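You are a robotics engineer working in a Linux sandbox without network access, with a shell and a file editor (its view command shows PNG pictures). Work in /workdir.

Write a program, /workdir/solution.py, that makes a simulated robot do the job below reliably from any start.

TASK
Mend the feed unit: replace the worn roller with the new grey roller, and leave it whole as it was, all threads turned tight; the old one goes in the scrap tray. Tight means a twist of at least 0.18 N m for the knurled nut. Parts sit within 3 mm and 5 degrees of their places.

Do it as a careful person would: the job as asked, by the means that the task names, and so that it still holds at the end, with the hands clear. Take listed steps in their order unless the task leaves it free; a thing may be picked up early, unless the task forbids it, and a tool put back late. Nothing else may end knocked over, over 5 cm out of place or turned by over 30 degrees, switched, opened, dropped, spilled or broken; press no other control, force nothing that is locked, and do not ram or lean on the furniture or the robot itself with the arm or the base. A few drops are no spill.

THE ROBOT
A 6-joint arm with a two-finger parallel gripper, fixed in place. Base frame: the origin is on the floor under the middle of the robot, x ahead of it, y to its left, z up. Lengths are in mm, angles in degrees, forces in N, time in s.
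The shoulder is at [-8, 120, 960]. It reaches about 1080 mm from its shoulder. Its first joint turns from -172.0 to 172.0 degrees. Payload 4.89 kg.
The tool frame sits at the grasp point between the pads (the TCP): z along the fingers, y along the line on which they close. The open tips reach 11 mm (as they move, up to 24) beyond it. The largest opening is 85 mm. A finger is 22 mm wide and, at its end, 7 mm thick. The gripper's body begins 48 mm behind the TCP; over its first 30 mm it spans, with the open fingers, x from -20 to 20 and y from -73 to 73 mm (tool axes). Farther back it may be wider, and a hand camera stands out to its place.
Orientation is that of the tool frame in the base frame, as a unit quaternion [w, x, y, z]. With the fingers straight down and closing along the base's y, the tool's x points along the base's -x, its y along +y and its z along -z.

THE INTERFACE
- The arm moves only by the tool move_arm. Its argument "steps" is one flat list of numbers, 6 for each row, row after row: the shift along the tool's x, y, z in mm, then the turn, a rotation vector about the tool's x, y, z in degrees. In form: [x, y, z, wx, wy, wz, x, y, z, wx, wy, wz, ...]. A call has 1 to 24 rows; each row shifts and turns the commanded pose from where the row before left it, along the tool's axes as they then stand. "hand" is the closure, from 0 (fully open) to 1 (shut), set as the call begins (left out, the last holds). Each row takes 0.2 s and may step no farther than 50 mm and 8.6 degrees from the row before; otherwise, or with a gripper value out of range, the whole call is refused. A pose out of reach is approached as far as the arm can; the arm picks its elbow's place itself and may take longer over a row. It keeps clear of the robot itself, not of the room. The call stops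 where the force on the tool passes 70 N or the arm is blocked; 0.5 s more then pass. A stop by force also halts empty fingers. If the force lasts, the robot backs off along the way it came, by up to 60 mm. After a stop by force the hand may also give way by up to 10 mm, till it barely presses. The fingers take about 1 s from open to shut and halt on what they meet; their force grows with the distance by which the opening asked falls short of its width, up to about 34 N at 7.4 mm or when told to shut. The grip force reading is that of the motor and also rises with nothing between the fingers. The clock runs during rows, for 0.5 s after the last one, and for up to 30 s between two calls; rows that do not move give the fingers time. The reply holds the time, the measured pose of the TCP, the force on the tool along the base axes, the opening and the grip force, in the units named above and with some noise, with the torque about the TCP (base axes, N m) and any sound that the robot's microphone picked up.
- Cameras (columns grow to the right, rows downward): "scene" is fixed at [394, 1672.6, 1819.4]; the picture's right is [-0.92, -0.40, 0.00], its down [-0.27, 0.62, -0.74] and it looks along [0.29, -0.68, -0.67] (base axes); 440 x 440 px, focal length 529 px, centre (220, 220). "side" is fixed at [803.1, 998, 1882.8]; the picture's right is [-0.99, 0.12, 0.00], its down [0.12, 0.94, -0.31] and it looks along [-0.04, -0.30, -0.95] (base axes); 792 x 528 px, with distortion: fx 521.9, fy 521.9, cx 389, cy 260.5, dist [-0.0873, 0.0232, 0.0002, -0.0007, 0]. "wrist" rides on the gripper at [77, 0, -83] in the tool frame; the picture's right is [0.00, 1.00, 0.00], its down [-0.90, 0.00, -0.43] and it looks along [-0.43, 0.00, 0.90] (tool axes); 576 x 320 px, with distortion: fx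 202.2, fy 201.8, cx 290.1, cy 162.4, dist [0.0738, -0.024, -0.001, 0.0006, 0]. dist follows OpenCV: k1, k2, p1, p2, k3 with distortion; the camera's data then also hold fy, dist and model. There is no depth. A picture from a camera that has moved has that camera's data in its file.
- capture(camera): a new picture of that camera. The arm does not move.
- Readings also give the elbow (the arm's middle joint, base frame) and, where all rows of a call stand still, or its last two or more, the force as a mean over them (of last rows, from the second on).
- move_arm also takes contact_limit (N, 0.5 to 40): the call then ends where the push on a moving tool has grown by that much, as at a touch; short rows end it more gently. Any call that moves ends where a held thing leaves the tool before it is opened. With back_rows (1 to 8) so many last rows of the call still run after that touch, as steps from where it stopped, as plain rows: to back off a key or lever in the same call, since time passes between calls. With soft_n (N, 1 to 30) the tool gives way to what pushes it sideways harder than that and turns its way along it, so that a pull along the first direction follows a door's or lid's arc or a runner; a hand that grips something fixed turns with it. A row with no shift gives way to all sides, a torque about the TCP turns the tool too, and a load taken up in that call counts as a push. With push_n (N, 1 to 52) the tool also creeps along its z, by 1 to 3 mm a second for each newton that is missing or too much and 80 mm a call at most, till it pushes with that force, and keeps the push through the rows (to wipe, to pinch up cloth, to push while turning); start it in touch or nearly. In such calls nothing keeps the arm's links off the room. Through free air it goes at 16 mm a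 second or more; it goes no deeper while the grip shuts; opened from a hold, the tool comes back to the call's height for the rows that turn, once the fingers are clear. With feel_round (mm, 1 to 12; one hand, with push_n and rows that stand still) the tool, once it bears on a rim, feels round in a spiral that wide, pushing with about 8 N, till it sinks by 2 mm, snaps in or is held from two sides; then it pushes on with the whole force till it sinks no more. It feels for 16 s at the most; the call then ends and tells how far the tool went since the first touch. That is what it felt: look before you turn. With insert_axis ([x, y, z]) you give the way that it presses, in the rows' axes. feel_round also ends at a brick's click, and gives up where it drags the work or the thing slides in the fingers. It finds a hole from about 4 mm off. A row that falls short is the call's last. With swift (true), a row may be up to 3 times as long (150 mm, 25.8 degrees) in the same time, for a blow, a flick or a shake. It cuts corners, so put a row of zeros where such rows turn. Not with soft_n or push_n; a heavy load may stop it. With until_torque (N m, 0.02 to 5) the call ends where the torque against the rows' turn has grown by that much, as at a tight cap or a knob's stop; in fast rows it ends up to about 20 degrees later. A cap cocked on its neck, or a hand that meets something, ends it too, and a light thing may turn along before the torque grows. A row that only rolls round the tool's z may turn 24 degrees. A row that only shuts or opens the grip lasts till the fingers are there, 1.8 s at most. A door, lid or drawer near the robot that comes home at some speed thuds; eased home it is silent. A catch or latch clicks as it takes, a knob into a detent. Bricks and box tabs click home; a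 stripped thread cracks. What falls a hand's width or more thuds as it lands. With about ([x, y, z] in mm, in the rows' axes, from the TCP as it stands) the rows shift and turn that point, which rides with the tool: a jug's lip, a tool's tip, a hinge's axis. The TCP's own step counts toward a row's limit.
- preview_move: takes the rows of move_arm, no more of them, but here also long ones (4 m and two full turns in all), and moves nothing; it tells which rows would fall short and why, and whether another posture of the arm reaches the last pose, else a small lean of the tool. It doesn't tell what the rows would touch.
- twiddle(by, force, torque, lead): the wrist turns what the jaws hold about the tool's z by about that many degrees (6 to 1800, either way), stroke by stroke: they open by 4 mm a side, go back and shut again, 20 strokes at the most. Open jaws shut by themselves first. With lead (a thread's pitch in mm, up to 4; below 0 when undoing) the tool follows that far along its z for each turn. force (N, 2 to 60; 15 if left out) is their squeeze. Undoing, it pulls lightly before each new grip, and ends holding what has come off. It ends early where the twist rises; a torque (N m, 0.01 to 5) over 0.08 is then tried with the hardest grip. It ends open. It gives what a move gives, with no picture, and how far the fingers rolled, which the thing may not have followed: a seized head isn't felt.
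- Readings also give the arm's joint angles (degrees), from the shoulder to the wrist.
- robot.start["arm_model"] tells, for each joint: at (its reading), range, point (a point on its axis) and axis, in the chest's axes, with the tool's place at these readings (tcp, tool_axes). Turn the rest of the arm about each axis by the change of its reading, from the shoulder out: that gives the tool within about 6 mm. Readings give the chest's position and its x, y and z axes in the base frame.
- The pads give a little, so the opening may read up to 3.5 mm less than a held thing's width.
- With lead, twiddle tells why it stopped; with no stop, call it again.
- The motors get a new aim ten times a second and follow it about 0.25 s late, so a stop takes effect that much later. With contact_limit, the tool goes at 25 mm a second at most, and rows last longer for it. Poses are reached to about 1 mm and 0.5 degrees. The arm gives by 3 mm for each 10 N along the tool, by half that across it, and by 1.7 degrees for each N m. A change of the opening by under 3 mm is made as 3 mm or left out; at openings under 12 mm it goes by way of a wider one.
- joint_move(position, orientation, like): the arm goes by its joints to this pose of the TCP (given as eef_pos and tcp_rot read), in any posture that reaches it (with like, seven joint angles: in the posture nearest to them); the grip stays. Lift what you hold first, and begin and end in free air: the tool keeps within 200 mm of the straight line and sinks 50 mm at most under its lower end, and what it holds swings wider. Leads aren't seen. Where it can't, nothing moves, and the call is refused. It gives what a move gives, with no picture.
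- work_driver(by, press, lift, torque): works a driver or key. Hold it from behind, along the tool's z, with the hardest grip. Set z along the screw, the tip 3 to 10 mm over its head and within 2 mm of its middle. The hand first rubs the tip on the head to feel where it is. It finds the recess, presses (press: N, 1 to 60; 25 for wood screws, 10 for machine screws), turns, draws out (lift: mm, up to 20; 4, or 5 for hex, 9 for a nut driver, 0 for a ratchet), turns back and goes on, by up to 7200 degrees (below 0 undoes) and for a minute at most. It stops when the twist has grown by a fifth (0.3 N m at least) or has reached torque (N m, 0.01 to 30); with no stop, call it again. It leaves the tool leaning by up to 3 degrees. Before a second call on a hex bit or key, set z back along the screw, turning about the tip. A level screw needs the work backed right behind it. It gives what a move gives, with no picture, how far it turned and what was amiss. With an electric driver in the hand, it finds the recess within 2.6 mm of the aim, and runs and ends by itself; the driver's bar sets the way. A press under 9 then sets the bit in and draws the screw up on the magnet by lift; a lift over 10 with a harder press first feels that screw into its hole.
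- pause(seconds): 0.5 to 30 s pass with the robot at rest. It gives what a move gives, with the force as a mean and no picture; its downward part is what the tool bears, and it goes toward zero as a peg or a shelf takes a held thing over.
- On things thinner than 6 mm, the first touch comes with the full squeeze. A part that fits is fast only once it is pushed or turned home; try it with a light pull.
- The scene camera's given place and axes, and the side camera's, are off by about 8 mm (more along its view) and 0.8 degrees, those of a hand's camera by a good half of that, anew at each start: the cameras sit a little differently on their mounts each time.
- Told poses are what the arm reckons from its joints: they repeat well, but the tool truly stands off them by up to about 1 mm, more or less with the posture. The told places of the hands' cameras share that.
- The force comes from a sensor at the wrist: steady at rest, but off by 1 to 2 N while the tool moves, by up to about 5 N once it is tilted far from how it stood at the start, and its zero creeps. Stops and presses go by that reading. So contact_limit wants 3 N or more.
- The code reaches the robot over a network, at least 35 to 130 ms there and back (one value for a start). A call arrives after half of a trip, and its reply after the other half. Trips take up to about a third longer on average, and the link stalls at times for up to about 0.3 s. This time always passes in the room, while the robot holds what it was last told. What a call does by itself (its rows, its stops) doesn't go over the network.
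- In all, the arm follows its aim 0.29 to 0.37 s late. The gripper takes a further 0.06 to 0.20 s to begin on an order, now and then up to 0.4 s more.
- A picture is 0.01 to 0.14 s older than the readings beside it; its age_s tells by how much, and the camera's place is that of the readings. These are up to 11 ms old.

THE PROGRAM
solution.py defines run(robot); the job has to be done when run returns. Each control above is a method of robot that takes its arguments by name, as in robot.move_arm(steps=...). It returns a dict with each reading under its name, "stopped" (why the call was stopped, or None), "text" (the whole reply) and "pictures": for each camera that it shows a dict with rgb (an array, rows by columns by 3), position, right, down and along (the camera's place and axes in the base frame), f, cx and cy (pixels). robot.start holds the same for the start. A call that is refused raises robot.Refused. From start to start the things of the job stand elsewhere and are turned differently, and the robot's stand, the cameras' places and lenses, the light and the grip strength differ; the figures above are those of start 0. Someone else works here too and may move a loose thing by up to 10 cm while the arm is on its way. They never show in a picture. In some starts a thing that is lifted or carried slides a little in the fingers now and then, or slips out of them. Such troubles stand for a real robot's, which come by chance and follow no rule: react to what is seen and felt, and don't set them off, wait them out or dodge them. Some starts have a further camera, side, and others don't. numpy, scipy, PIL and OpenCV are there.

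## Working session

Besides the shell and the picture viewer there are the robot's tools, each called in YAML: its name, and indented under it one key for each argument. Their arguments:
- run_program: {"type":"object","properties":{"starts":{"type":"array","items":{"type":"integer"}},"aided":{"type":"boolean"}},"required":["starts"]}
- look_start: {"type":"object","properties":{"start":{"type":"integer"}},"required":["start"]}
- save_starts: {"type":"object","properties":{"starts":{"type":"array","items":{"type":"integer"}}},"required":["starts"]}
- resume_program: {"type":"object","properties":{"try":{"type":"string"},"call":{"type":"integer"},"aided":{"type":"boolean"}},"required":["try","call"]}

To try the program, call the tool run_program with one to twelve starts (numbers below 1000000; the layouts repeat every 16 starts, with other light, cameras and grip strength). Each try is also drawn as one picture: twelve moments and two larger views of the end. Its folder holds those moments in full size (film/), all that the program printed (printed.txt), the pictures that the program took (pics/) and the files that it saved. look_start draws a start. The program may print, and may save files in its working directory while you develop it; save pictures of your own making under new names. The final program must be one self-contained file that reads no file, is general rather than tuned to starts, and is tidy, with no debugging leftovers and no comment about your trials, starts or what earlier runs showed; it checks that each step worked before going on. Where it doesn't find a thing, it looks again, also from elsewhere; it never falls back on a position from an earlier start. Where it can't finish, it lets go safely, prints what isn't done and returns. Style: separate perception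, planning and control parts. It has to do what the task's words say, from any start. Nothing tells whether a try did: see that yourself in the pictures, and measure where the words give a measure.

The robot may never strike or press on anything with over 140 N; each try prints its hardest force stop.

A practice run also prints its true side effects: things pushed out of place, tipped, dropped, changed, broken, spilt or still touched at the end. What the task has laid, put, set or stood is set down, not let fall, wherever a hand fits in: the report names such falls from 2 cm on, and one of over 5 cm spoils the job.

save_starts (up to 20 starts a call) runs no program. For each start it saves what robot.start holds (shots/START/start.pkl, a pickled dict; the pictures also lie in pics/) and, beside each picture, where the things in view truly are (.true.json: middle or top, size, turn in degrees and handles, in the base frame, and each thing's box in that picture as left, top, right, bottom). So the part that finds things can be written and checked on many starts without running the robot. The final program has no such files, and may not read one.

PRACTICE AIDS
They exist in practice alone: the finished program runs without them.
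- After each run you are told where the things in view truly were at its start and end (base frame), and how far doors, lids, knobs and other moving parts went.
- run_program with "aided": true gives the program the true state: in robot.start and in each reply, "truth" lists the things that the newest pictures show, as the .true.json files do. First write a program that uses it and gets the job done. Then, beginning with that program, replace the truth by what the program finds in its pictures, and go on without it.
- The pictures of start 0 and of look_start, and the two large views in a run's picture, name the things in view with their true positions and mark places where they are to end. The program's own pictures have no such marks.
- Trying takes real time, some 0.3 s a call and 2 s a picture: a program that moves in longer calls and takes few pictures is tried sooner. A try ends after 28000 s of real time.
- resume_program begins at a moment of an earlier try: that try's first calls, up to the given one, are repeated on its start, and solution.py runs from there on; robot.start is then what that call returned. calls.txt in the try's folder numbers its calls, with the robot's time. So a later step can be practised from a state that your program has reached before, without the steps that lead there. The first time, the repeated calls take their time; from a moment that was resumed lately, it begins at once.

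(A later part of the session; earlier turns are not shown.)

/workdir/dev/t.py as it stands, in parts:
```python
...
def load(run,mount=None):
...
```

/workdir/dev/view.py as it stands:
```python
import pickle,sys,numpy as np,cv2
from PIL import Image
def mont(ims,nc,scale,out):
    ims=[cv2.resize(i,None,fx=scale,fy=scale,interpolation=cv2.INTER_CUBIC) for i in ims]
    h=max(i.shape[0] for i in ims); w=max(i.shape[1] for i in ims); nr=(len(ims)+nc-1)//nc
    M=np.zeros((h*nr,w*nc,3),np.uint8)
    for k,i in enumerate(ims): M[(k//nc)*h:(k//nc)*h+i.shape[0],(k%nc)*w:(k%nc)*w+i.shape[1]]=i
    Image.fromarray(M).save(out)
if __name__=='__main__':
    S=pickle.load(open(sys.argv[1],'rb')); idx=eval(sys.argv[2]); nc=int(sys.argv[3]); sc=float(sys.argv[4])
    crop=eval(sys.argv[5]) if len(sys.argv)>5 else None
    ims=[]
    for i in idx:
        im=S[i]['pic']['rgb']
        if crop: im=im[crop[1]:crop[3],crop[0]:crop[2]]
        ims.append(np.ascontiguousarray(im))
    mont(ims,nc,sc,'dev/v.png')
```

```bash
cd /workdir && cat src/b_view.py src/c_search.py
```

```text
# ======================================================================================
# Perception
# ======================================================================================

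def finger_reach(opening):
    """How far the fingertips stand beyond the TCP."""
    return float(np.interp(opening, [12, 25, 35, 42, 59, 85], [23.9, 23.6, 22.9, 22.1, 18.8, 10.7]))


class View:
    """A picture of the hand camera. `mount` is the shared correction of the camera's told pose."""

    def __init__(self, picture, tool, opening, mount):
        axes = np.stack([picture["right"], picture["down"], picture["along"]], 1)
        self.told = frame(picture["position"], Rotation.from_matrix(axes).as_matrix())
        self.tool, self.opening, self.mount = tool, opening, mount
        self.focal = np.array([picture["f"], picture.get("fy", picture["f"])])
        self.centre = np.array([picture["cx"], picture["cy"]])
        self.dist = np.asarray(picture.get("dist", np.zeros(5)), float)
        self.image = cv2.GaussianBlur(np.asarray(picture["rgb"], np.float32), (0, 0), 0.6)
        self.free = np.zeros(self.image.shape[:2], np.uint8)
        self.hide_fingers()

    def without(self, bodies):
        """A copy that leaves out what these convex bodies cover."""
        twin = copy.copy(self)
        twin.free = self.free.copy()
        for body in bodies:
            twin.hide(body)
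        return twin

    def pose(self, mount=None):
        mount = self.mount if mount is None else mount
        return self.told @ frame(mount[:3], rotation(mount[3:]))

    def project(self, points, mount=None):
        local = transform(inverse(self.pose(mount)), points)
        depth = np.maximum(local[..., 2], 1e-3)
        x, y = local[..., 0] / depth, local[..., 1] / depth
        k1, k2, p1, p2, k3 = self.dist
        r2 = np.minimum(x * x + y * y, 3.5)
        gain = 1 + r2 * (k1 + r2 * (k2 + r2 * k3))
        xy = np.clip(x * y, -3.5, 3.5)
        u = x * gain + 2 * p1 * xy + p2 * (r2 + 2 * np.minimum(x * x, 3.5))
        v = y * gain + 2 * p2 * xy + p1 * (r2 + 2 * np.minimum(y * y, 3.5))
        return np.clip(np.stack([u, v], -1) * self.focal + self.centre, -1e4, 1e4)

    def rays(self, pixels):
        """The directions, in the base frame, along which these pixels look."""
        matrix = np.array([[self.focal[0], 0, self.centre[0]], [0, self.focal[1], self.centre[1]], [0, 0, 1]])
        flat = cv2.undistortPoints(np.asarray(pixels, float).reshape(-1, 1, 2), matrix, self.dist)[:, 0]
        return (np.column_stack([flat, np.ones(len(flat))]) @ self.pose()[:3, :3].T).reshape(*pixels.shape[:-1], 3)

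    def sample(self, pixels, image=None):
        """The picture's values at an array (rows, columns, 2) of pixel positions."""
        pixels = np.asarray(pixels, np.float32)
        return cv2.remap(self.image if image is None else image, pixels[..., 0], pixels[..., 1],
                         cv2.INTER_LINEAR, borderMode=cv2.BORDER_CONSTANT)

    def shows(self, pixels):
        height, width = self.free.shape
        u, v = np.rint(pixels[..., 0]).astype(int), np.rint(pixels[..., 1]).astype(int)
        return self.free[np.clip(v, 0, height - 1), np.clip(u, 0, width - 1)] > 0

    def hull_of(self, points):
        return cv2.convexHull(np.rint(self.project(points)).astype(np.int32))

    def hide(self, points):
        """Leaves out what the hull of these points covers."""
        hull = self.hull_of(points)
        cv2.fillConvexPoly(self.free, hull, 0)
        cv2.polylines(self.free, [hull], True, 0, 5)

    def hide_fingers(self):
        """Marks the whole picture as usable but for the fingers."""
        self.free[2:-2, 2:-2] = 1
        half, tip = self.opening / 2, finger_reach(self.opening)
        pad = [(x, y, z) for x in (-11.5, 11.5) for y in (half, half + 8) for z in (tip, tip - 38)]
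        back = [(x, y, z) for x in (-14, 14) for y, z in
                ((half + 6, tip - 8), (half + 15, tip - 20), (half + 3, tip - 50), (half + 24, tip - 50))]
        link = [(x, y, z) for x in (-20, 20) for y, z in
                ((half + 4, tip - 44), (half + 26, tip - 42), (74, -48), (74, -80), (8, -75))]
        for piece in (pad, back, link):
            for side in (1, -1):
                self.hide(transform(self.tool, np.array(piece) * [1, side, 1]))
        self.hide(transform(self.tool, [(x, y, z) for x in (-22, 22) for y in (-40, 40) for z in (-50, -80)]))


@dataclass
class Edges:
    """Points on a model's edges as one view shows them, with the outward normals in the picture."""
    points: np.ndarray
    normals: np.ndarray
    weights: np.ndarray
    is_hole: np.ndarray


def spread_along(line, pixels, spacing):
    """Points on a closed line that lie evenly spaced in the picture, and the line's direction at them."""
    line, pixels = np.vstack([line, line[:1]]), np.vstack([pixels, pixels[:1]])
    steps = np.diff(pixels, axis=0)
    run = np.concatenate([[0], np.cumsum(np.linalg.norm(steps, axis=1) + 1e-9)])
    count = int(np.clip(run[-1] / spacing, 8, 160))
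    at = (np.arange(count) + 0.5) * run[-1] / count
    piece = np.searchsorted(run, at) - 1
    share = ((at - run[piece]) / (run[piece + 1] - run[piece]))[:, None]
    return line[piece] + share * (line[piece + 1] - line[piece]), unit_vector(line[piece + 1] - line[piece])


def visible_edges(view, solids, pose, spacing=2.5):
    """The outlines, rims and holes of the solids that the view can see at this pose."""
    eye = transform(inverse(pose), view.pose()[:3, 3])
    outlines, found = [], []
    for index, solid in enumerate(solids):
        pixels = view.project(transform(pose, solid.hull))
        order = cv2.convexHull(pixels.astype(np.float32), returnPoints=False)[:, 0]
        outlines.append(pixels[order])
        if solid.weight == 0:
            continue
        lines = [(solid.hull[order], solid.weight, "outline")]
        for group, weight, sort in ((solid.rims, 0.5, "rim"), (solid.holes, 2.0, "hole")):
            lines += [(line, solid.weight * weight, sort) for line, side in group if side * (eye[2] - line[0, 2]) > 5]
        for line, weight, sort in lines:
            pixels = view.project(transform(pose, line))
            points, tangents = spread_along(line, pixels, spacing / 2 if sort == "hole" else spacing)
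            at = view.project(transform(pose, points))
            along = unit_vector(view.project(transform(pose, points + 0.1 * tangents)) - at)
            normals = along[:, ::-1] * [1, -1]
            normals *= np.sign(np.sum(normals * (at - pixels.mean(0))))
            keep = view.shows(at)
            if sort == "rim":
                keep &= depth_inside(outlines[index], at) > 2.5
            found.append((index, points[keep], at[keep], normals[keep], weight, sort == "hole"))
    heights = [transform(pose, solid.hull)[:, 2].max() for solid in solids]
    edges = []
    for index, points, at, normals, weight, is_hole in found:
        keep = np.ones(len(points), bool)
        level = transform(pose, points)[:, 2]
        for other, outline in enumerate(outlines):
            if other != index and len(points):
                keep &= (level > heights[other] - 0.6) | (depth_inside(outline, at) < -1.0)
        count = int(keep.sum())
        edges.append((points[keep], normals[keep], np.full(count, weight), np.full(count, is_hole)))
    return Edges(*(np.concatenate(column) for column in zip(*edges)))


def depth_inside(polygon, pixels):
    """How deep the pixels lie inside a convex polygon; below zero outside."""
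    normals = unit_vector(np.roll(polygon, -1, 0) - polygon)[:, ::-1] * [1, -1]
    offsets = np.sum(normals * polygon, 1)
    sign = np.sign(np.sum(offsets - normals @ polygon.mean(0)))
    return np.min(sign * (offsets - pixels @ normals.T), axis=1)


def nearest_edge(view, pixels, edges, reach):
    """Searches along each normal for the picture's edge: its offset in pixels and its clarity, 0 to 1."""
    offsets = np.arange(-reach - 1, reach + 1.01, 0.5)
    line = pixels[:, None] + offsets[None, :, None] * edges.normals[:, None]
    aside = 0.7 * (edges.normals[:, ::-1] * [1, -1])[:, None]
    left, right = view.sample(line + aside), view.sample(line - aside)
    profile = (left + right) / 2
    gain = 300 / (profile[:, 1:-1] + 200)
    slope = gain * (profile[:, 2:] - profile[:, :-2])
    across, along = np.mean(slope ** 2, -1), np.mean((gain * (left - right)[:, 1:-1] / 1.4) ** 2, -1)
    strength = np.sqrt(across)
    strength[edges.is_hole] *= slope[edges.is_hole].mean(-1) > 0
    aligned = (across / (across + along + 1e-6)) ** 3
    peaks = (strength[:, 1:-1] >= strength[:, :-2]) & (strength[:, 1:-1] > strength[:, 2:])
    rating = peaks * (aligned * np.sqrt(strength))[:, 1:-1] * np.exp(-0.5 * (offsets[2:-2] / reach) ** 2)
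    rows, best = np.arange(len(pixels)), np.argmax(rating, 1) + 1
    before, peak, after = (strength[rows, best + step] for step in (-1, 0, 1))
    fine = 0.25 * (before - after) / np.minimum(before - 2 * peak + after, -1e-6)
    clarity = (rating[rows, best - 1] > 0) * aligned[rows, best] * peak ** 2 / (peak ** 2 + 5.0 ** 2)
    return offsets[best + 1] + np.clip(fine, -0.25, 0.25), clarity


def nudged(pose, change, axes):
    """The pose shifted by change[:3] and turned about its own middle by change[3:], along these axes."""
    return frame(pose[:3, 3] + axes @ change[:3], rotation(axes @ change[3:]) @ pose[:3, :3])


FLAT = (20, 20, 0, 0, 0, 20)       # how far a pose may give: x, y, z and the three turns
ROUND = (20, 20, 0, 0, 0, 0)
SINKING = (20, 20, 20, 0, 0, 20)
ANYHOW = (20, 20, 10, 30, 30, 30)
MOUNT_PLAY = (5, 5, 5, 0.5, 0.5, 0.5)


def fit_edges(views, solids, pose, play=FLAT, reaches=(6, 4, 2.5, 1.5, 1.5), calibrate=False, axes=np.eye(3)):
    """Moves the pose, and with `calibrate` the camera's mount, until the edges lie on the pictures' edges."""
    mount = views[0].mount
    play = np.concatenate([play, MOUNT_PLAY if calibrate else np.zeros(6)])
    free = np.flatnonzero(play)
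    total = np.concatenate([np.zeros(6), mount])
    for reach in reaches:
        rows, errors, weights = [], [], []
        for view in views:
            edges = visible_edges(view, solids, pose)
            if len(edges.points) < 5:
                continue
            at = view.project(transform(pose, edges.points))
            offset, clarity = nearest_edge(view, at, edges, reach)
            columns = []
            for index in free:
                change = np.eye(12)[index] * 0.01
                moved = view.project(transform(nudged(pose, change[:6], axes), edges.points), mount + change[6:])
                columns.append(np.sum((moved - at) * edges.normals, 1) / 0.01)
            rows.append(np.stack(columns, 1))
            errors.append(offset)
            weights.append(clarity * edges.weights)
        if not rows:
            break
        rows, errors, weights = np.vstack(rows), np.concatenate(errors), np.concatenate(weights)
        step, prior = np.zeros(len(free)), 1 / play[free] ** 2
        for _ in range(6):
            robust = weights / (1 + ((errors - rows @ step) / (0.3 * reach)) ** 2)
            step = np.linalg.solve(rows.T @ (rows * robust[:, None]) + np.diag(prior),
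                                   rows.T @ (robust * errors) - prior * total[free])
        change = np.zeros(12)
        change[free] = step
        total += change
        pose = nudged(pose, change[:6], axes)
        mount += change[6:]
    return pose


def edge_support(views, solids, pose):
    """The share of the visible edges that the pictures confirm, and the number of edge points."""
    confirmed = seen = count = 0.0
    for view in views:
        edges = visible_edges(view, solids, pose)
        if len(edges.points) >= 5:
            offset, clarity = nearest_edge(view, view.project(transform(pose, edges.points)), edges, 2.0)
            confirmed += np.sum(edges.weights * clarity * np.exp(-0.5 * (offset / 0.8) ** 2))
            seen += edges.weights.sum()
            count += len(edges.points)
    return confirmed / max(seen, 1e-9), count


class Grid:
    """A square of level cells around a point."""

    def __init__(self, centre, half, cell):
        self.cell = cell
        steps = np.arange(-half, half + cell / 2, cell)
        self.xy = np.stack(np.meshgrid(centre[0] + steps, centre[1] + steps), -1)

    def look(self, view, z):
        """The view laid flat at height z, and where it shows anything."""
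        pixels = view.project(np.dstack([self.xy, np.full(self.xy.shape[:2], z)]))
        return view.sample(pixels), view.shows(pixels)

    def index(self, points):
        index = np.rint((np.asarray(points)[..., :2] - self.xy[0, 0]) / self.cell).astype(np.int32)
        return np.clip(index, 0, len(self.xy) - 1)

    def value(self, values, points):
        index = self.index(points)
        return values[index[..., 1], index[..., 0]]


def usual_colour(samples):
    """The middle colour of the brighter half of the samples."""
    return np.median(samples[samples.sum(1) >= np.median(samples.sum(1))], 0)


def colour_measure(rgb, colour):
    """Rises with how much each pixel has of the colour."""
    red, green, blue = rgb[..., 0], rgb[..., 1], rgb[..., 2]
    total = red + green + blue + 60
    if colour == "brown":
        return 3 * (red - blue) / total
    if colour == "brass":
        return 2 * (red + green - 2 * blue) / total
    if colour == "red":
        return 3 * (red - green) / total
    return -np.log(total)


def best_cells(score, spacing, count):
    peaks = np.argwhere((score == ndimage.maximum_filter(score, spacing | 1)) & (score > 0))
    return sorted(map(tuple, peaks), key=lambda peak: -score[peak])[:count]


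def find_blobs(views, region, z, colour, size, crowding, count):
    """The (x, y, 0) at which a disc of this colour and size, at height z, stands out from its surroundings.

    Of the eight sectors round the disc, as many as `crowding` may be taken by other things.
    """
    grid = Grid(region.centre, region.radius + size, float(np.clip(size / 8, 1.5, 4)))
    from_bare = region.bench.grid.value(region.bench.from_bare, grid.xy)
    bare = from_bare == 0
    total, seen = np.zeros((2, *bare.shape), np.float32)
    for view in views:
        rgb, shown = grid.look(view, z)
        if shown.any():
            measure = colour_measure(rgb, colour)
            measure -= np.median(measure[shown & bare if (shown & bare).any() else shown])
            total += shown * (np.abs(measure) if colour == "steel" else measure)
            seen += shown
    steps = np.arange(-int(1.5 * size / grid.cell), int(1.5 * size / grid.cell) + 1) * grid.cell / size
    offsets = steps + 1j * steps[:, None]
    band, sector = (abs(offsets) > 0.8) & (abs(offsets) <= 1.3), np.angle(offsets, deg=True) // 45 % 8
    disc, *sectors = (cv2.filter2D(total / np.maximum(seen, 1), -1, mask / np.float32(mask.sum()))
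                      for mask in [abs(offsets) <= 0.45] + [band & (sector == index) for index in range(8)])
    score = (disc - np.sort(sectors, 0)[7 - crowding] - 0.05) * (seen > 0) * region.holds(grid.xy)
    score /= 1 + 3 * from_bare / region.slack
    return [(*grid.xy[cell], 0.0) for cell in best_cells(score, int(size / grid.cell), count)]


def find_outlines(views, region, z, solids, count):
    """The (x, y, yaw) at which the rims of the solids' top faces, with their frame at height z, match best."""
    grid = Grid(region.centre, region.radius + 90, 3.0)
    levels = {}
    for solid in solids:
        for line, side in solid.rims + solid.holes:
            if side > 0 and solid.weight > 0.9:
                points, tangents = spread_along(line, line[:, :2], 4.0)
                marks = np.column_stack([points[:, 0] + 1j * points[:, 1], tangents[:, 1] - 1j * tangents[:, 0]])
                levels[line[0, 2]] = np.vstack([levels.get(line[0, 2], marks[:0]), marks])
    yaws = np.arange(0, 180, 4.0)
    margin = 30
    size = len(grid.xy) - 2 * margin
    scores = np.zeros((len(yaws), size, size), np.float32)
    for level, marks in levels.items():
        total, seen = np.zeros(grid.xy.shape[:2], complex), np.zeros(grid.xy.shape[:2])
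        for view in views:
            rgb, shown = grid.look(view, z + level)
            slope = cv2.Sobel(rgb, cv2.CV_32F, 1, 0) + 1j * cv2.Sobel(rgb, cv2.CV_32F, 0, 1)
            shown = ndimage.binary_erosion(shown)
            total += shown * np.sum(slope ** 2, -1) / (np.sum(np.abs(slope) ** 2, -1) + 3 * 50.0 ** 2)
            seen += shown
        doubled = (total / np.maximum(seen, 1)).astype(np.complex64)
        for score, yaw in zip(scores, yaws):
            for place, normal in marks * np.exp(1j * np.radians(yaw)):
                row, column = (margin + int(round(value / grid.cell)) for value in (place.imag, place.real))
                score += (doubled[row:row + size, column:column + size] * np.complex64(np.conj(normal ** 2))).real
    xy = grid.xy[margin:-margin, margin:-margin]
    cells = best_cells(scores.max(0) * region.holds(xy), 7, count)
    return [(*xy[cell], yaws[np.argmax(scores[:, cell[0], cell[1]])]) for cell in cells]


def looks_like(views, kind, pose):
    """Whether the part's colour shows at this pose, taking the bench in each view for white."""
    ratios = []
    for view in views:
        mask = np.zeros(view.free.shape, np.uint8)
        cv2.fillConvexPoly(mask, view.hull_of(transform(pose, kind.hull)), 1)
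        body = (cv2.erode(mask, np.ones((3, 3), np.uint8)) & view.free) > 0
        if body.sum() > 15:
            measure = colour_measure(view.image[body], kind.colour)
            truest = np.median(view.image[body][measure >= np.median(measure)], 0)
            ratios.append((truest + 8) / (usual_colour(view.image[view.free > 0][::7]) + 8))
    if not ratios:
        return False
    red, green, blue = np.median(ratios, 0)
    return {"dark": green < 0.85 and 0.65 < red / blue < 1.25,
            "steel": 0.75 < red / blue < 1.3,
            "brown": red > 1.4 * blue and 1.1 < red / green < 2.3,
            "brass": green > 1.3 * blue and red < 1.6 * green,
            "red": red > 1.6 * green and green < 1.3 * blue}[kind.colour]


def on_its_side(kind, x, y, yaw, floor):
    return upright((x, y, floor + kind.width / 2), yaw) @ frame(axes=rotation([90, 0, 0]))


def resting_poses(kind, x, y, yaw, floor):
    """The ways a part can rest on a level floor: standing, on its head, and on its side."""
    poses = [upright((x, y, floor + kind.height / 2), yaw)]
    if kind is NUT:
        poses.append(poses[0] @ frame(axes=rotation([180, 0, 0])))
    turns = {NUT: range(0, 360, 30), PLATE: [yaw], TRAY: []}.get(kind, range(0, 180, 30))
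    return poses + [on_its_side(kind, x, y, turn, floor) for turn in turns]


def settled(kind, pose, floor):
    """How a part comes to rest when it is let go at this pose."""
    if off_upright(kind, pose) > 60:
        return on_its_side(kind, *pose[:2, 3], bearing(pose[:3, 2]) + 90, floor)
    return upright((*pose[:2, 3], floor + kind.height / 2), yaw_of(pose))


def play_of(kind, pose):
    return ROUND if kind.round and tilt_of(pose) < 1 else FLAT


def seeing(views, point, count):
    """The nearest views that show this point."""
    shown = [view for view in views if view.shows(view.project(point))]
    return sorted(shown, key=lambda view: np.linalg.norm(view.pose()[:3, 3] - point))[:count]


def best_fit(views, kind, starts, play=None, reaches=(6, 4, 2.5, 1.5, 1.5)):
    """The (edge support, pose) of the best fit of the part from any of these poses."""
    fits = []
    for start in starts:
        pose = fit_edges(views, kind.solids, start, play or play_of(kind, start), reaches)
        support, count = edge_support(views, kind.solids, pose)
        fits.append((support * (count > 25), pose))
    return max(fits, key=lambda fit: fit[0])


def likely_places(views, kind, region, floor):
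    """The (x, y, yaw) at which the part may rest on this floor, going by its outline, its bore or its colour."""
    if not kind.round:
        return find_outlines(views, region, floor + kind.height / 2, kind.solids, 8)
    return (find_blobs(views, region, floor + kind.height, "dark", 7.5, 0, 8)
            + find_blobs(views, region, floor + 0.6 * kind.height, kind.colour, kind.width, 3, 10))


def search_unit(views, fitted, region, bench, play=FLAT):
    """The (edge support, pose) of the best match for the unit with these parts on it, or (0, None)."""
    solids = unit_solids(fitted)
    best = (0.0, None)
    for x, y, yaw in find_outlines(views, region, bench, solids, 5):
        near = seeing(views, np.array([x, y, bench + 60]), 3)
        if near:
            pose = fit_edges(near, solids, upright((x, y, bench), yaw), play, (8, 6, 4, 2.5, 1.5))
            support, count = edge_support(near, solids, pose)
            if count > 80 and support > best[0]:
                best = (support, pose)
    return best
```

```bash
cd /workdir && cat dev/tail.py dev/stress.py dev/ed.py dev/r.py dev/lg.sh; ls runs | tail -20
```

```text
# ---------------------------------------------------------------- development logging
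import pickle, time, traceback, functools
np.set_printoptions(suppress=True, precision=1, linewidth=200)
_LOG = open('log.txt', 'w'); _SHOTS = []; _STATE = {'t': 0, 'n': 0, 'truth': {}, 'depth': 0, 'tags': []}
def _log(*a):
    print('%4d %6.1f' % (_STATE['n'], _STATE['t']), ' ' * _STATE['depth'], *a, file=_LOG, flush=True)
def _p(P):
    if P is None: return 'None'
    return '[%.1f %.1f %.1f y%.1f t%.1f]' % (*P[:3, 3], yaw_of(P), tilt_of(P))
class _Proxy:
    def __init__(s, r): s.r = r; s.start = r.start; s.Refused = r.Refused; s.last = r.start
    def move_arm(s, **k):
        r = s.last = s.r.move_arm(**k); _STATE['n'] += 1; _STATE['t'] = r['time']
        o = {a: (round(b, 2) if isinstance(b, float) else b) for a, b in k.items() if a != 'steps'}
        heard = [l for l in r['text'].split('\n') if 'heard' in l]
        w, x, y, z = r['tcp_rot']; P = frame(r['eef_pos'], Rotation.from_quat([x, y, z, w]).as_matrix())
        _log('.', len(k['steps']) // 6, o or '', r['eef_pos'], 'y%.0f t%.1f' % (bearing(-P[:3, 0]), tilt_of(P)), 'F', r['force'], 'Mz', r['moment'][2], 'o', r['opening'], (r['stopped'] or '').replace('stopped in row','S').replace('the force on the tool changed by as much as was asked','contact')[:60], *heard)
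        return r
    def capture(s, camera):
        r = s.r.capture(camera=camera); _STATE['n'] += 1
        t = r.get('truth'); t = t['things'] if isinstance(t, dict) else t
        _STATE['truth'] = t or []
        pic = {k: v for k, v in r['pictures'][camera].items() if k != 'rgb'}
        j = _STATE['job']; sc = j.scene; pic['position'] = transform(j.arm.pose, j.arm.eye); pic['tied'] = True
        _SHOTS.append(dict(n=_STATE['n'], tag='/'.join(_STATE['tags']), pic=pic, truth=t, mount=j.arm.mount.copy(), unit=sc.unit, held=j.held if j.load else None,
                           parts=[(p.fitted, p.lost, p.pose, p.undone) for p in sc.parts + [sc.tray]], load=sc.parts.index(j.load) if j.load else None,
                           reading={k: v for k, v in s.last.items() if k not in ('pictures', 'truth', 'arm_model')}))
        return r
def _err(name, P):
    c = [x for x in _STATE['truth'] if x['name'] == name and 'centre' in x]
    if not c or P is None: return ''
    x = min(c, key=lambda x: np.linalg.norm(np.array(x['centre']) - P[:3, 3]))
    return 'err %s yaw %s tilt %s' % (P[:3, 3] - x['centre'], x.get('yaw'), x.get('tilt'))
def _trace(cls, name, after=None):
    f = getattr(cls, name)
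    @functools.wraps(f)
    def g(s, *a, **k):
        d = ' '.join(x.kind.name + (str(x.stud) if x.stud else '') for x in a if isinstance(x, Part))
        if not after: _log('>', name, d)
        _STATE['depth'] += 1; _STATE['tags'].append(name); t0 = time.process_time()
        try: r = f(s, *a, **k)
        except Exception as e:
            _log('!', name, repr(e)); raise
        finally: _STATE['depth'] -= 1; _STATE['tags'].pop()
        if after: _log('=', name, d, after(s, r, *a), 'cpu %.1f' % (time.process_time() - t0))
        return r
    setattr(cls, name, g)
_es = edge_support
def edge_support(*a):
    r = _es(*a); _STATE.setdefault('sup', []).append('%.2f/%d' % r); return r
def _sup():
    L = _STATE.get('sup', []); _STATE['sup'] = []; return ' '.join(L[-8:])
for _c in (Worker, Job):
    for _n, _f in list(vars(_c).items()):
        if callable(_f) and _n not in ('__init__', 'terrain', 'look', 'next_step', 'calibrate', 'check_load', 'work', 'take_up', 'stroke', 'regrip', 'left_to_do', 'close_on', 'sight', 'sight_unit'): _trace(_c, _n)
_trace(Worker, 'calibrate', lambda s, r, *a: '%s %s %s %s' % (_p(s.scene.unit), np.round(s.arm.mount, 2).tolist(), _err('feed unit', shifted(s.scene.unit, UP * 51)), _sup()))
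_trace(Scene, 'track_unit', lambda s, r, *a: '%s %s %s %s' % (r, _p(s.unit), _err('feed unit', shifted(s.unit, UP * 51)), _sup()))
_trace(Scene, 'track', lambda s, r, v, p: '%s %s %s %s' % (r, _p(p.pose), _err(p.kind.name, p.pose), _sup()))
_trace(Scene, 'is_seated', lambda s, r, v, p, *a: '%s %s %s' % (r, _err(p.kind.name, s.seat(p)), _sup()))
_trace(Scene, 'candidates', lambda s, r, v, p, *a: '%s %s' % ([('%.2f' % a, _p(b), _err(p.kind.name, b)) for a, b in r[:3]], _sup()[:0]))
_trace(Scene, 'examine', lambda s, r, v, p, *a: '%.2f %s up %.0f %s %s' % (r[0], _p(r[1]), off_upright(p.kind, r[1]), _err(p.kind.name, r[1]), _sup()))
_pg = plan_grip
def plan_grip(*a):
    t0 = time.process_time(); r = _pg(*a); _log('= plan_grip %.0f' % r[0], _p(r[1]), r[2], 'cpu %.1f' % (time.process_time() - t0)); return r
_th = track_held
def track_held(view, kind, held):
    r = _th(view, kind, held); _log('= held', kind.name, 'was', _p(held), 'now', _p(r[1]), _err(kind.name, view.tool @ r[1]), '%.2f' % r[0], _sup()[:0]); return r
_mh = measure_held
def measure_held(view, kind, held):
    r = _mh(view, kind, held); _log('= grip', kind.name, 'was', _p(held), 'now', _p(r), _err(kind.name, view.tool @ r), _sup()); return r
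_init = Worker.__init__
def _init2(s, robot): _init(s, robot); _STATE['job'] = s
Worker.__init__ = _init2
_run = run
def run(robot):
    t0 = time.time()
    try: _run(_Proxy(robot))
    except Exception: print(traceback.format_exc()[-900:])
    j = _STATE['job']; m = j.scene.map
    pickle.dump(dict(shots=_SHOTS, room=j.scene.room, start={k: v for k, v in robot.start.items() if k != 'pictures'},
                     map=m and dict(xy=m.grid.xy[[0, -1], [0, -1]], c=m.from_clutter.astype(np.float32), e=m.from_edge.astype(np.float32), b=m.from_bare.astype(np.float32))), open('dev.pkl', 'wb'))
    print('sim %.0f real %.0f cpu %.0f calls %d' % (_STATE['t'], time.time() - t0, time.process_time(), _STATE['n']))

# ---------------------------------------------------------------- development: let parts fall on purpose
_travel = Worker.travel
def _travel2(self, goal):
    st = _STATE.setdefault('stress', dict(rng=np.random.default_rng(int(abs(self.robot.start['eef_pos'][0]) * 10 + time.time()) % 2 ** 31), n=0, count={}))
    if self.load and gap(self.arm.aim, goal) > 40 and st['n'] < 4 and st['rng'].random() < STRESS_P * (0.5 if 'roller' in self.load.kind.name else 1):
        st['n'] += 1
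        arm = self.arm
        points = np.vstack([hand_points(arm.opening), transform(self.held, body_points(self.load.kind))])
        poses = plan_route(self.terrain(), arm.aim, goal, points, 2, 16)
        k = int(st['rng'].integers(1, len(poses) - 2))
        arm.move(poses[:k], 18)
        w, arm.width_held = arm.width_held, None
        _log('!! DROP', self.load.kind.name, _p(arm.pose @ self.held), k, len(poses))
        arm.follow(poses[k:k + 5], 12, hand=1 - (w + 9) / 85)
        arm.call([np.zeros(6)], hand=1.0)
        raise Mishap('dropped on purpose')
    _travel(self, goal)
Worker.travel = _travel2
STRESS_P = 0.45
_pick = Worker.pick
def _pick2(self, part):
    st = _STATE['stress']
    if part not in st['count'] and 'roller' not in part.kind.name and st['rng'].random() < 0.25:
        _log('!! FORCED DRAG', part.kind.name); part.grips = [np.eye(4)] * 4
    st['count'][part] = 1
    return _pick(self, part)
Worker.pick = _pick2
def sub(path, old, new):
    s=open(path).read()
    assert s.count(old)==1, (path, s.count(old), old)
    open(path,'w').write(s.replace(old,new))
def between(path, a, b, new):
    s=open(path).read()
    i=s.index(a); j=s.index(b,i+1)
    open(path,'w').write(s[:i]+new+s[j:])
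A,V,C,R,S,P,F,J=['/workdir/src/'+n+'.py' for n in 'a_model b_view c_search d_room d_scene e_plan f_control g_job'.split()]
exec(open('/workdir/dev/t.py').read())
from PIL import Image
def shots(run):
    run=glob.glob(f'/workdir/runs/*{run}')[-1] if not run.startswith('/') else run
    D=pickle.load(open(run+'/dev.pkl','rb')); V={}
    files=sorted(glob.glob(run+'/pics/*_wrist.png'),key=lambda f:int(f.split('/')[-1].split('_')[0]))[1:]
    for s,f in zip(D['shots'],files):
        pic=dict(s['pic']); pic['rgb']=np.array(Image.open(f).convert('RGB'))
        v=View(pic,tool_of(s['reading']),s['reading']['opening'],s['mount'].copy()); v.rgb=pic['rgb']; v.tag=s['tag']; v.truth=s['truth']; v.s=s; v.n=s['n']; V[s['n']]=v
    L=list(V.values())
    if 'tied' not in D['shots'][0]['pic']:
        x=np.linalg.lstsq(np.vstack([np.hstack([v.tool[:3,:3],np.eye(3)[:,:2]]) for v in L]),np.concatenate([v.told[:3,3]-v.tool[:3,3] for v in L]),rcond=None)[0]
        D['d']=np.append(x[3:],0)
        for v in L: v.told[:3,3]-=D['d']
    return D,V
def scene_at(D,v):
    sc=Scene(); sc.unit=v.s['unit']; sc.room=D['room']
    for p,(f,l,P,u) in zip(sc.parts+[sc.tray],v.s['parts']): p.fitted,p.lost,p.pose,p.undone=f,l,P,u
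    if D['map']:
        m=BenchMap.__new__(BenchMap); m.grid=Grid(D['map']['xy'][0]+480,480,3.0); m.from_clutter,m.from_edge,m.from_bare=D['map']['c'],D['map']['e'],D['map']['b']; sc.map=m
    return sc
#!/bin/sh
# lg.sh run pattern before after [nth]
f=$(ls -d /workdir/runs/*$1)/log.txt
n=$(grep -n "$2" $f | sed -n "${5:-1}p" | cut -d: -f1)
sed -n "$((n-$3)),$((n+$4))p" $f | sed 's/  */ /g; s/np.float64//g; s/swift.: True/sw/; s/swift.: False//; s/contact_limit/cl/' | cut -c1-${6:-190}
015_start29
015_start32
015_start36
016_start33
016_start34
016_start35
016_start41
016_start42
016_start44
016_start46
016_start47
017_start33
017_start34
017_start37
017_start38
017_start39
017_start41
017_start42
017_start46
018_start33
```

```bash
cd /workdir && dev/lg.sh 017_start39 "didn't get" 25 30 1 170; ls runs/018_start33 runs/018_start33/film; cat runs/018_start33/printed.txt | head -30
```

```text
 306 527.7 = track_unit True [837.1 -196.0 780.4 y125.8 t0.0] err [-0.9 -1. 0.4] yaw -54.0 tilt 0 0.48/709 0.48/709 cpu 0.3
 306 527.7 = is_seated brass bush False err [117.1 -48. 67.4] yaw 159.0 tilt 90 0.15/157 cpu 0.0
 306 527.7 = candidates brass bush [('0.59', '[719.4 -148.6 791.4 y-18.8 t90.0]', 'err [-0.6 -0.6 0.4] yaw 159.0 tilt 90')] cpu 0.8
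 306 527.7 > fit brass bush
 306 527.7 > draw_unit_near 
 306 527.7 > fetch brass bush
 306 527.7 > pick brass bush
 306 527.7 = plan_grip 13 [714.5 -162.9 806.9 y71.2 t45.0] 34.0 cpu 0.0
 307 530.6 . 1 {'hand': 0.6} [719.6, -148.8, 1000.6] y-104 t0.2 F [0.0, 0.9, 0.9] Mz 0.01 o 34.4 
 307 530.6 > travel 
 308 532.8 . 7 {'sw} [706.0, -188.1, 833.6] y-109 t45.0 F [1.1, -0.4, 0.3] Mz 0.08 o 34.4 
 309 532.8 = track brass bush True [719.0 -148.6 791.4 y-20.7 t90.0] err [-1. -0.6 0.4] yaw 159.0 tilt 90 0.58/61 0.57/61 cpu 0.0
 310 534.1 . 2 {'} [708.2, -177.2, 822.8] y-111 t44.9 F [1.5, -1.1, -0.6] Mz 0.16 o 34.4 
 310 534.1 > descend 
 311 535.9 . 5 {'cl': 5.0} [714.1, -162.7, 806.7] y-111 t44.9 F [1.0, -0.7, -0.5] Mz 0.09 o 34.4 
 312 535.9 = track brass bush True [719.1 -148.7 791.4 y-20.6 t90.0] err [-0.9 -0.7 0.4] yaw 159.0 tilt 90 0.42/76 0.32/77 cpu 0.0
 313 537.4 . 1 {'hand': 1.0} [714.1, -162.8, 806.8] y-111 t44.9 F [1.1, -0.7, 0.0] Mz 0.1 o 21.2 
 314 537.4 = grip brass bush was [-0.3 -0.0 21.5 y0.0 t45.1] now [-0.3 -0.0 21.5 y0.0 t45.1] err [-0.6 -0.8 0.4] yaw 159.0 tilt 90 0.34/53
 314 537.4 > lift 
 315 539.7 . 7 {'cl': 9.0} [713.9, -162.5, 832.0] y-111 t44.9 F [0.9, -1.0, -1.3] Mz 0.07 o 21.2 
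 315 539.7 > park 
 315 539.7 > set_down 
 315 539.7 > travel 
 316 546.8 . 24 {'} [789.8, -68.6, 909.6] y-128 t25.5 F [-0.4, 0.6, 0.4] Mz 0.08 o 21.2 
 317 549.6 . 7 {'} [815.9, -48.1, 863.2] y-135 t40.1 F [-1.7, 0.3, 0.2] Mz 0.17 o 21.2 S 7: the arm was blocked (forearm on something outside); the
 317 549.6 ! travel Mishap("the hand didn't get to its place")
 317 549.6 ! set_down Mishap("the hand didn't get to its place")
 317 549.6 ! park Mishap("the hand didn't get to its place")
 317 549.6 ! fetch Mishap("the hand didn't get to its place")
 317 549.6 ! fit Mishap("the hand didn't get to its place")
 317 549.6 > recover 
 317 549.6 > park 
 317 549.6 > set_down 
 317 549.6 > travel 
 318 552.9 . 4 {', 'cl': 15.0} [819.8, -46.4, 868.0] y-137 t42.5 F [-1.5, 0.4, -0.7] Mz 0.17 o 21.2 S 3: the arm was blocked (forearm on something outside); the
 318 552.9 ! travel Mishap("the hand didn't get to its place")
 318 552.9 ! set_down Mishap("the hand didn't get to its place")
 318 552.9 ! park Mishap("the hand didn't get to its place")
 318 552.9 ! recover Mishap("the hand didn't get to its place")
 318 552.9 > recover 
 318 552.9 > park 
 318 552.9 > set_down 
 318 552.9 > travel 
 319 556.1 . 4 {', 'cl': 15.0} [821.3, -44.2, 869.5] y-137 t43.2 F [-1.0, 0.4, 0.0] Mz 0.14 o 21.2 S 3: the arm was blocked (forearm on something outside); the
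 319 556.1 ! travel Mishap("the hand didn't get to its place")
 319 556.1 ! set_down Mishap("the hand didn't get to its place")
 319 556.1 ! park Mishap("the hand didn't get to its place")
 319 556.1 ! recover Mishap("the hand didn't get to its place")
 319 556.1 > recover 
 319 556.1 > park 
 319 556.1 > set_down 
 319 556.1 > travel 
 320 559.3 . 4 {', 'cl': 15.0} [822.4, -43.5, 868.9] y-137 t43.3 F [-1.4, 0.6, -0.1] Mz 0.18 o 21.2 S 4: the arm was blocked (forearm on something outside); the
 320 559.3 ! travel Mishap("the hand didn't get to its place")
 320 559.3 ! set_down Mishap("the hand didn't get to its place")
 320 559.3 ! park Mishap("the hand didn't get to its place")
runs/018_start33:
calls.txt
film
film.png
pics
printed.txt
solution.py

runs/018_start33/film:
00_0s.png
01_0s.png
02_7s.png
03_7s.png
04_7s.png
05_13s.png
06_13s.png
07_19s.png
08_19s.png
09_19s.png
10_19s.png
11_19s.png
40 None [-0.1 -0.8 40.6] [43.5, 55.4, 0.0, 69.3, 167.4, 106.3, -162.9] [309.0, 246.0, 1201.1]
20 None [ 0.4 -0.2 20.3] [43.5, 57.2, 0.0, 69.1, 168.9, 106.3, -162.9] [314.0, 251.0, 1190.2]
10 None [ 1.3  0.2 17.4] [43.5, 57.8, 0.0, 68.9, 169.8, 106.3, -162.9] [316.1, 252.8, 1187.1]
0 stopped in row 2: the arm was blocked (forearm on something outside); the commanded pose is now the measured one [ 3.8  1.  32.6] [43.4, 56.7, 0.0, 69.0, 169.7, 106.2, -163.0] [313.0, 249.3, 1192.9]
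time: 18.6
eef_pos: [673.3, 671.5, 866.8]
tcp_rot: [-0.073, 0.906, 0.158, 0.386]
force: [-0.1, -0.4, 0.9]
moment: [0.02, 0.1, -0.12]
opening: 31.9
grip_force: 0.0
joint angles: [43.4, 56.7, 0.0, 69.0, 169.7, 106.2, -163.0]
elbow: [313.0, 249.3, 1192.9]
joints allow a turn about the tool's z of: [330.0, -10.0]
the forearm leant on something, up to 81 N
chest position: [0.0, -0.1, 960.0]
chest axes: [[1.0, 0.0, 0.0], [0.0, 1.0, 0.0], [0.0, 0.0, 1.0]]
hardest press of base, trunk or arm so far: 80 N
stops so far: 1
stopped in row 2: the arm was blocked (forearm on something outside); the commanded pose is now the measured one
every row is in reach
```

```bash
cd /workdir && cat dev/t.py; python - <<'E'
import pickle,numpy as np
d=pickle.load(open('shots/0/start.pkl','rb'))
for k,v in d['arm_model'].items(): print(k,v)
print(d['joint angles'] if 'joint angles' in d else d.keys())
E
```

```text
import pickle,sys,glob,time,numpy as np,cv2
np.set_printoptions(suppress=True,precision=2,linewidth=170)
sys.path.insert(0,'/workdir/dev')
from view import mont
for f in sorted(glob.glob('/workdir/src/[a-z]_*.py')): exec(compile(open(f).read(),f,'exec'))
def tool_of(r):
    q=r['tcp_rot']; return frame(r['eef_pos'],Rotation.from_quat([q[1],q[2],q[3],q[0]]).as_matrix())
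def load(run,mount=None):
    S=pickle.load(open(f'/workdir/runs/{run}/shots.pkl','rb')); mount=np.zeros(6) if mount is None else mount; V=[]
    for s in S:
        if s['pic']['rgb'].shape[0]!=320: V.append(None); continue
        if 'reading' in s: v=View(s['pic'],tool_of(s['reading']),s['reading']['opening'],mount)
        else:
            p=s['pic']; cam=frame(p['position'],np.stack([p['right'],p['down'],p['along']],1))
            v=View(p,cam@inverse(frame([78.1,0,-83.8],np.array([[0,1,0],[-.903,0,-.43],[-.43,0,.903]]).T)),36,mount)
        v.tag=s['tag']; v.rgb=s['pic']['rgb']; t=s.get('truth'); v.truth=(t['things'] if isinstance(t,dict) else t); V.append(v)
    return V
def truth(V,name):
    for v in V:
        if v is not None and v.truth:
            for x in v.truth:
                if x['name']==name and 'centre' in x: return x
def overlay(v,items,sc=4,half=110,c=None):
    if c is None: c=v.project(transform(items[0][1],np.vstack([s.hull for s in items[0][0]]).mean(0)))
    M=np.array([[sc,0,sc*(half-c[0])],[0,sc,sc*(half-c[1])]])
    im=cv2.warpAffine((v.rgb*(0.6+0.4*v.free[...,None])).astype(np.uint8),M,(int(2*half*sc),)*2,flags=cv2.INTER_CUBIC)
    for solids,pose in items:
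        e=visible_edges(v,solids,pose); at=v.project(transform(pose,e.points))
        for p,h in zip(at,e.is_hole):
            q=(p-c+half)*sc; cv2.circle(im,(int(q[0]*16),int(q[1]*16)),14,(0,255,0) if h else (255,0,0),-1,cv2.LINE_AA,4)
    return im
import copy
def residuals(views,solids,pose,acc,names=None):
    for v in views:
        for i,s in enumerate(solids):
            for sort in ('outline','rim','hole'):
                def only(rims,holes):
                    L=[Solid(t.hull,[],[],0) for t in solids]; L[i]=Solid(s.hull,s.rims if rims else [],s.holes if holes else [],1); return visible_edges(v,L,pose)
                e=only(sort=='rim',sort=='hole'); k={'outline':e.weights==1,'rim':e.weights==0.5,'hole':e.weights==2}[sort]
                if k.sum()<3: continue
                e=Edges(e.points[k],e.normals[k],e.weights[k],e.is_hole[k]); W=transform(pose,e.points)
                o,c=nearest_edge(v,v.project(W),e,2.0); d=transform(inverse(v.pose()),W)[:,2]/202
                acc.setdefault((names[i] if names else i,sort),[]).append(np.stack([o*d,c],1))
def show(acc):
    for k,L in acc.items():
        a=np.vstack(L); o=np.argsort(a[:,0]); cw=np.cumsum(a[o,1])/a[:,1].sum(); q=[a[o,0][np.searchsorted(cw,p)] for p in (.25,.5,.75)]
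        print(k,len(a),'clar %.2f'%a[:,1].mean(),np.round(q,2))
at [29.46, 10.6, 0.0, 90.38, 100.98, 90.01, 29.44]
range [[-170.0, 170.0], [-95.0, 112.0], [0.0, 0.0], [2.0, 164.0], [-66.0, 273.0], [-170.0, 170.0], [-175.0, 175.0]]
point [[60.0, 0.0, 0.0], [-7.9, 120.2, 0.0], [-7.9, 120.2, 0.0], [124.6, 44.5, 417.7], [459.7, 233.8, 343.1], [397.2, 344.4, 343.1], [484.3, 393.6, 243.1]]
axis [[0.0, 0.0, 1.0], [-0.4918, 0.8707, 0.0], [0.0, 0.0, 0.0], [-0.4918, 0.8707, 0.0], [0.4918, -0.8707, 0.0], [-0.8707, -0.4918, 0.0], [0.0001, -0.0002, -1.0]]
slides [False, False, False, False, False, False, False]
tcp [484.3, 393.5, 101.0]
tool_axes [[-1.0, -0.0003, -0.0001], [-0.0003, 1.0, -0.0002], [0.0001, -0.0002, -1.0]]
[29.5, 10.6, 0.0, 90.4, 101.0, 90.0, 29.4]
```

```bash
cd /workdir && cat dev/p3.py dev/p1.py dev/t5.py; dev/lg.sh 017_start42 "didn't get" 12 12 1 170
```

```text
exec(open('/workdir/dev/r.py').read())
import json
ims=[]
for run in sys.argv[1:]:
    D=pickle.load(open(glob.glob(f'/workdir/runs/*{run}')[-1]+'/dev.pkl','rb')); u=[s['unit'] for s in D['shots'] if s['unit'] is not None][14]; room=D['room']
    im=np.full((400,400,3),255,np.uint8); px=lambda p:(int(200-(p[1]-u[1,3])/3),int(200-(p[0]-u[0,3])/3))
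    m=D['map']; g=Grid(m['xy'][0]+480,480,3.0); 
    for p in g.xy[m['b']==0][::3]: cv2.circle(im,px(p),1,(225,225,225),-1)
    for p in room[np.argsort(room[:,2])]:
        h=(p[2]-780)/280; cv2.circle(im,px(p),1,(int(255*min(1,h)),0,int(255*max(0,1-h))),-1)
    T={t['name']:t for s in D['shots'] for t in (s['truth'] or [])[::-1]}
    for s in D['shots'][:20]:
        for t in s['truth'] or []: T[t['name']]=t
    for n in ('feed unit leaflet','feed unit'):
        if n in T:
            t=T[n]; c=transform(upright(t['centre'],t['yaw']),np.array([(1,1,0),(1,-1,0),(-1,-1,0),(-1,1,0)])*np.array(t['size'])/2); cv2.polylines(im,[np.array([px(p) for p in c])],True,(0,160,0),1)
    cv2.circle(im,px((60,0)),6,(0,0,0),-1); cv2.putText(im,run,(4,14),0,0.5,(0,0,0)); cv2.rectangle(im,(0,0),(399,399),(0,0,0)); ims.append(im)
print(T.get('feed unit leaflet'))
mont(ims,4,1,'dev/v.png')
exec(open('/workdir/dev/r.py').read())
def pp(P): return None if P is None else '[%.0f %.0f %.1f y%.0f t%.0f]'%(*P[:3,3],bearing(-P[:3,0]),tilt_of(P))
for run,i in (('015_start27',3),('016_start42',3),('016_start46',2)):
    D,V=shots(run); L=[v for v in V.values() if 'pick' in v.tag]; v=L[-1]; sc=scene_at(D,v); sh=ArmShape(D['start']); part=sc.parts[i]
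    T=Terrain(sh,sc.unit[:3,3],sc.room,sc.bodies(part)); t0=time.time()
    c,tool,o=plan_grip(T,part.kind,part.pose,v.tool,part.kind.height+25,lambda t:0); t1=time.time()
    dc,dt,ds=plan_drag(T,sc.map,part.kind,part.pose)
    print(run,part.kind.name,pp(part.pose),'grip',round(c),pp(tool),o,'%.1fs'%(t1-t0),'drag',round(dc),pp(dt),ds,'%.1fs'%(time.time()-t1))
D,V=shots('016_start47'); v=[v for v in V.values() if v.n>=346][0]; sc=scene_at(D,v); sh=ArmShape(D['start'])
for kind,pose in ((NUT,resting_poses(NUT,514,412,0,sc.bench)[1]),(BUSH,resting_poses(BUSH,514,412,0,sc.bench)[2]),(GREY_ROLLER,resting_poses(GREY_ROLLER,514,412,0,sc.bench)[3]),(PLATE,upright((514,412,sc.bench+15),20)@frame(axes=rotation([0,12,0])))):
    part=[p for p in sc.nuts if not p.fitted][0]; part.lost=True
    for k in range(3):
        T=Terrain(sh,sc.unit[:3,3],sc.room,sc.bodies(part)); t0=time.time()
        c,tool,o=plan_grip(T,kind,pose,v.tool,kind.height+25,lambda t:0); held=in_fingers(tool,pose)
        low=transform(tool,hand_points(kind.width))[:,2].min()-sc.bench
        print(kind.name,'off',round(off_upright(kind,pose)),'grip',round(c),pp(tool),o,'low %.1f'%low,'held',held[:3,3].round(1),round(tilt_in_hand(kind,held)),'%.1fs'%(time.time()-t0))
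        if tilt_in_hand(kind,held)<3: break
        park=plan_parking(T,sc.map,kind,held,tool,sc.unit,np.vstack([filled(b) for b in sc.bodies()]))
        print('   park',pp(park),'cost',T.cost(park,hand_points(kind.width+12)),'off',round(off_upright(kind,park@held)),'fall %.1f'%(lowest_point(kind,park@held)-sc.bench),'%.1fs'%(time.time()-t0)); pose=settled(kind,park@held,sc.bench)
exec(open('/workdir/dev/t.py').read())
import json
for s in range(16):
    d=pickle.load(open(f'shots/{s}/start.pkl','rb')); th={}
    for f in glob.glob(f'shots/{s}/pics/*.true.json'):
        for t in json.load(open(f))['things']: th[t['name']]=t
    sh=ArmShape(d); sc=Scene(); u=th['feed unit']; sc.unit=upright(np.array(u['centre'])-[0,0,51],u['yaw'])
    sc.grey.pose=upright(th['grey roller']['centre']); sc.tray.pose=upright(np.array(th['scrap']['top'])+[0,0,10],th['scrap']['yaw'])
    T=lambda w=None: Terrain(sh,sc.unit[:3,3],sc.room,sc.bodies(w))
    now=tool_of(d); t0=time.time()
    dr=plan_draw(sh,sc.unit); sc.unit=shifted(sc.unit,dr)
    g=plan_grip(T(sc.grey),GREY_ROLLER,sc.grey.pose,now,65,lambda t:0)[1]
    st=plan_strokes(T(sc.nuts[0]),grip_at(NUT,sc.seat(sc.nuts[0]),0)[:3,3])
    out=plan_outlooks(T(),sc.unit[:3,3],165,4)
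    held=in_fingers(g,sc.grey.pose)
    sp=plan_scrapping(T(),WORN_ROLLER,frame((0,0,4.8),POINTING_DOWN),shifted(sc.tray.pose,UP*10),now)
    r=plan_route(T(),out[0],backed_off(g,65),hand_points(48),3,20)
    print(s,np.round(sh.posture(now)[:3],1),d['joint angles'][0],d['joint angles'][6],'draw',round(np.linalg.norm(dr)),'grip',g[:3,3].round(),round(tilt_of(g)),round(T(sc.grey).cost(g,hand_points(48))),'held',held[:3,3].round(1),round(tilt_of(held)),np.round(st),len(out),out[0][2,3],'scrap',sp[:3,3].round(),len(r),round(max(p[2,3] for p in r)),round(time.time()-t0,1))
print(sh.span,sh.side,sh.wrist,sh.hand,sh.origin)
 319 523.6 = examine bridge plate 0.23 [515.4 673.9 783.3 y115.9 t0.0] up 0 err [-39.6 -40.1 -2.7] yaw -101.0 tilt 177 0.23/333 0.08/353 0.22/371 0.23/342 0.23/339 0.22/3
 319 523.6 > look_around 
 319 523.6 > travel 
 320 527.3 . 13 {'sw} [773.9, 512.0, 963.2] y-113 t0.1 F [0.6, -0.2, 0.6] Mz -0.03 o 84.7 
 321 527.3 > travel 
 322 530.0 . 10 {'sw} [774.7, 512.0, 963.6] y27 t0.2 F [0.7, 0.1, 0.6] Mz -0.02 o 84.7 
 323 530.0 > travel 
 324 532.7 . 10 {'sw} [774.5, 512.0, 963.4] y167 t0.1 F [0.0, 0.1, -0.1] Mz -0.02 o 84.7 
 325 532.7 = examine bridge plate 0.27 [945.0 634.0 783.3 y140.6 t0.0] up 0 err [390. -80. -2.7] yaw -101.0 tilt 177 0.27/122 0.23/125 0.33/163 0.23/176 0.22/199 0.30/201
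 325 532.7 > look_around 
 325 532.7 > travel 
 326 537.4 . 18 {'sw} [412.6, 768.2, 1044.8] y156 t2.8 F [8.6, -3.3, 25.7] Mz -0.34 o 85.5 
 326 537.4 ! travel Mishap("the hand didn't get to its place")
 326 537.4 ! look_around Mishap("the hand didn't get to its place")
 326 537.4 ! search Mishap("the hand didn't get to its place")
 326 537.4 > recover 
 327 540.0 . 10 {'cl': 15.0} [409.0, 767.5, 1073.6] y156 t0.2 F [0.9, 0.0, 0.3] Mz -0.04 o 84.7 
 327 540.0 > search bridge plate
 327 540.0 > look_around 
 327 540.0 > travel 
 328 549.5 . 9 {'sw, 'cl': 15.0} [546.0, 666.6, 998.3] y-176 t0.5 F [0.7, 0.4, 0.6] Mz -0.01 o 84.7 
 329 549.5 > travel 
 330 553.8 . 12 {'sw, 'cl': 15.0} [545.7, 667.0, 998.3] y24 t0.2 F [0.4, 0.3, 0.5] Mz -0.01 o 84.7 
 331 553.8 > travel 
 332 555.5 . 5 {'sw, 'cl': 15.0} [545.8, 667.0, 998.5] y-36 t0.1 F [0.3, 0.4, 0.7] Mz -0.02 o 84.7 
```

View /workdir/start0/pics/000_side.png

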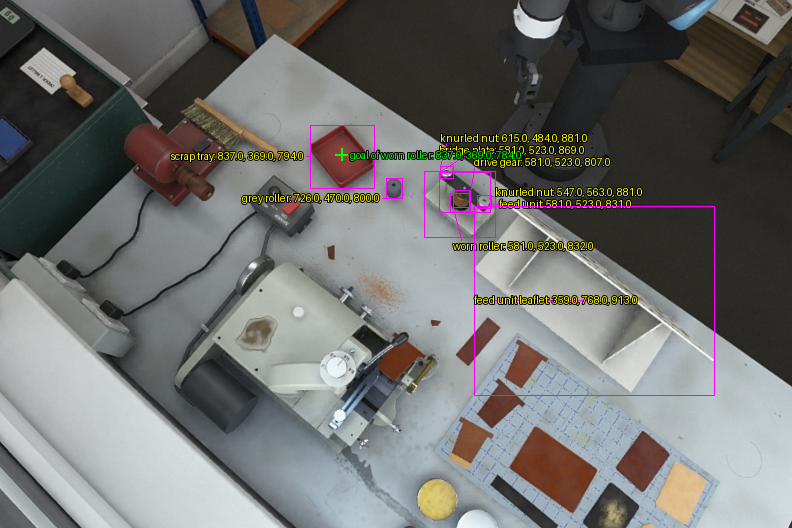

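```bash
cd /workdir && python dev/p3.py 017_start33 017_start34 017_start37 017_start38 017_start39 017_start41 017_start42 017_start46
```

```text
{'name': 'feed unit leaflet', 'centre': [331.0, 873.0, 913.0], 'size': [420.0, 193.0, 265.0], 'yaw': -40.0, 'tilt': 0, 'foot_top_z': [780.0, 1045.0]}
```

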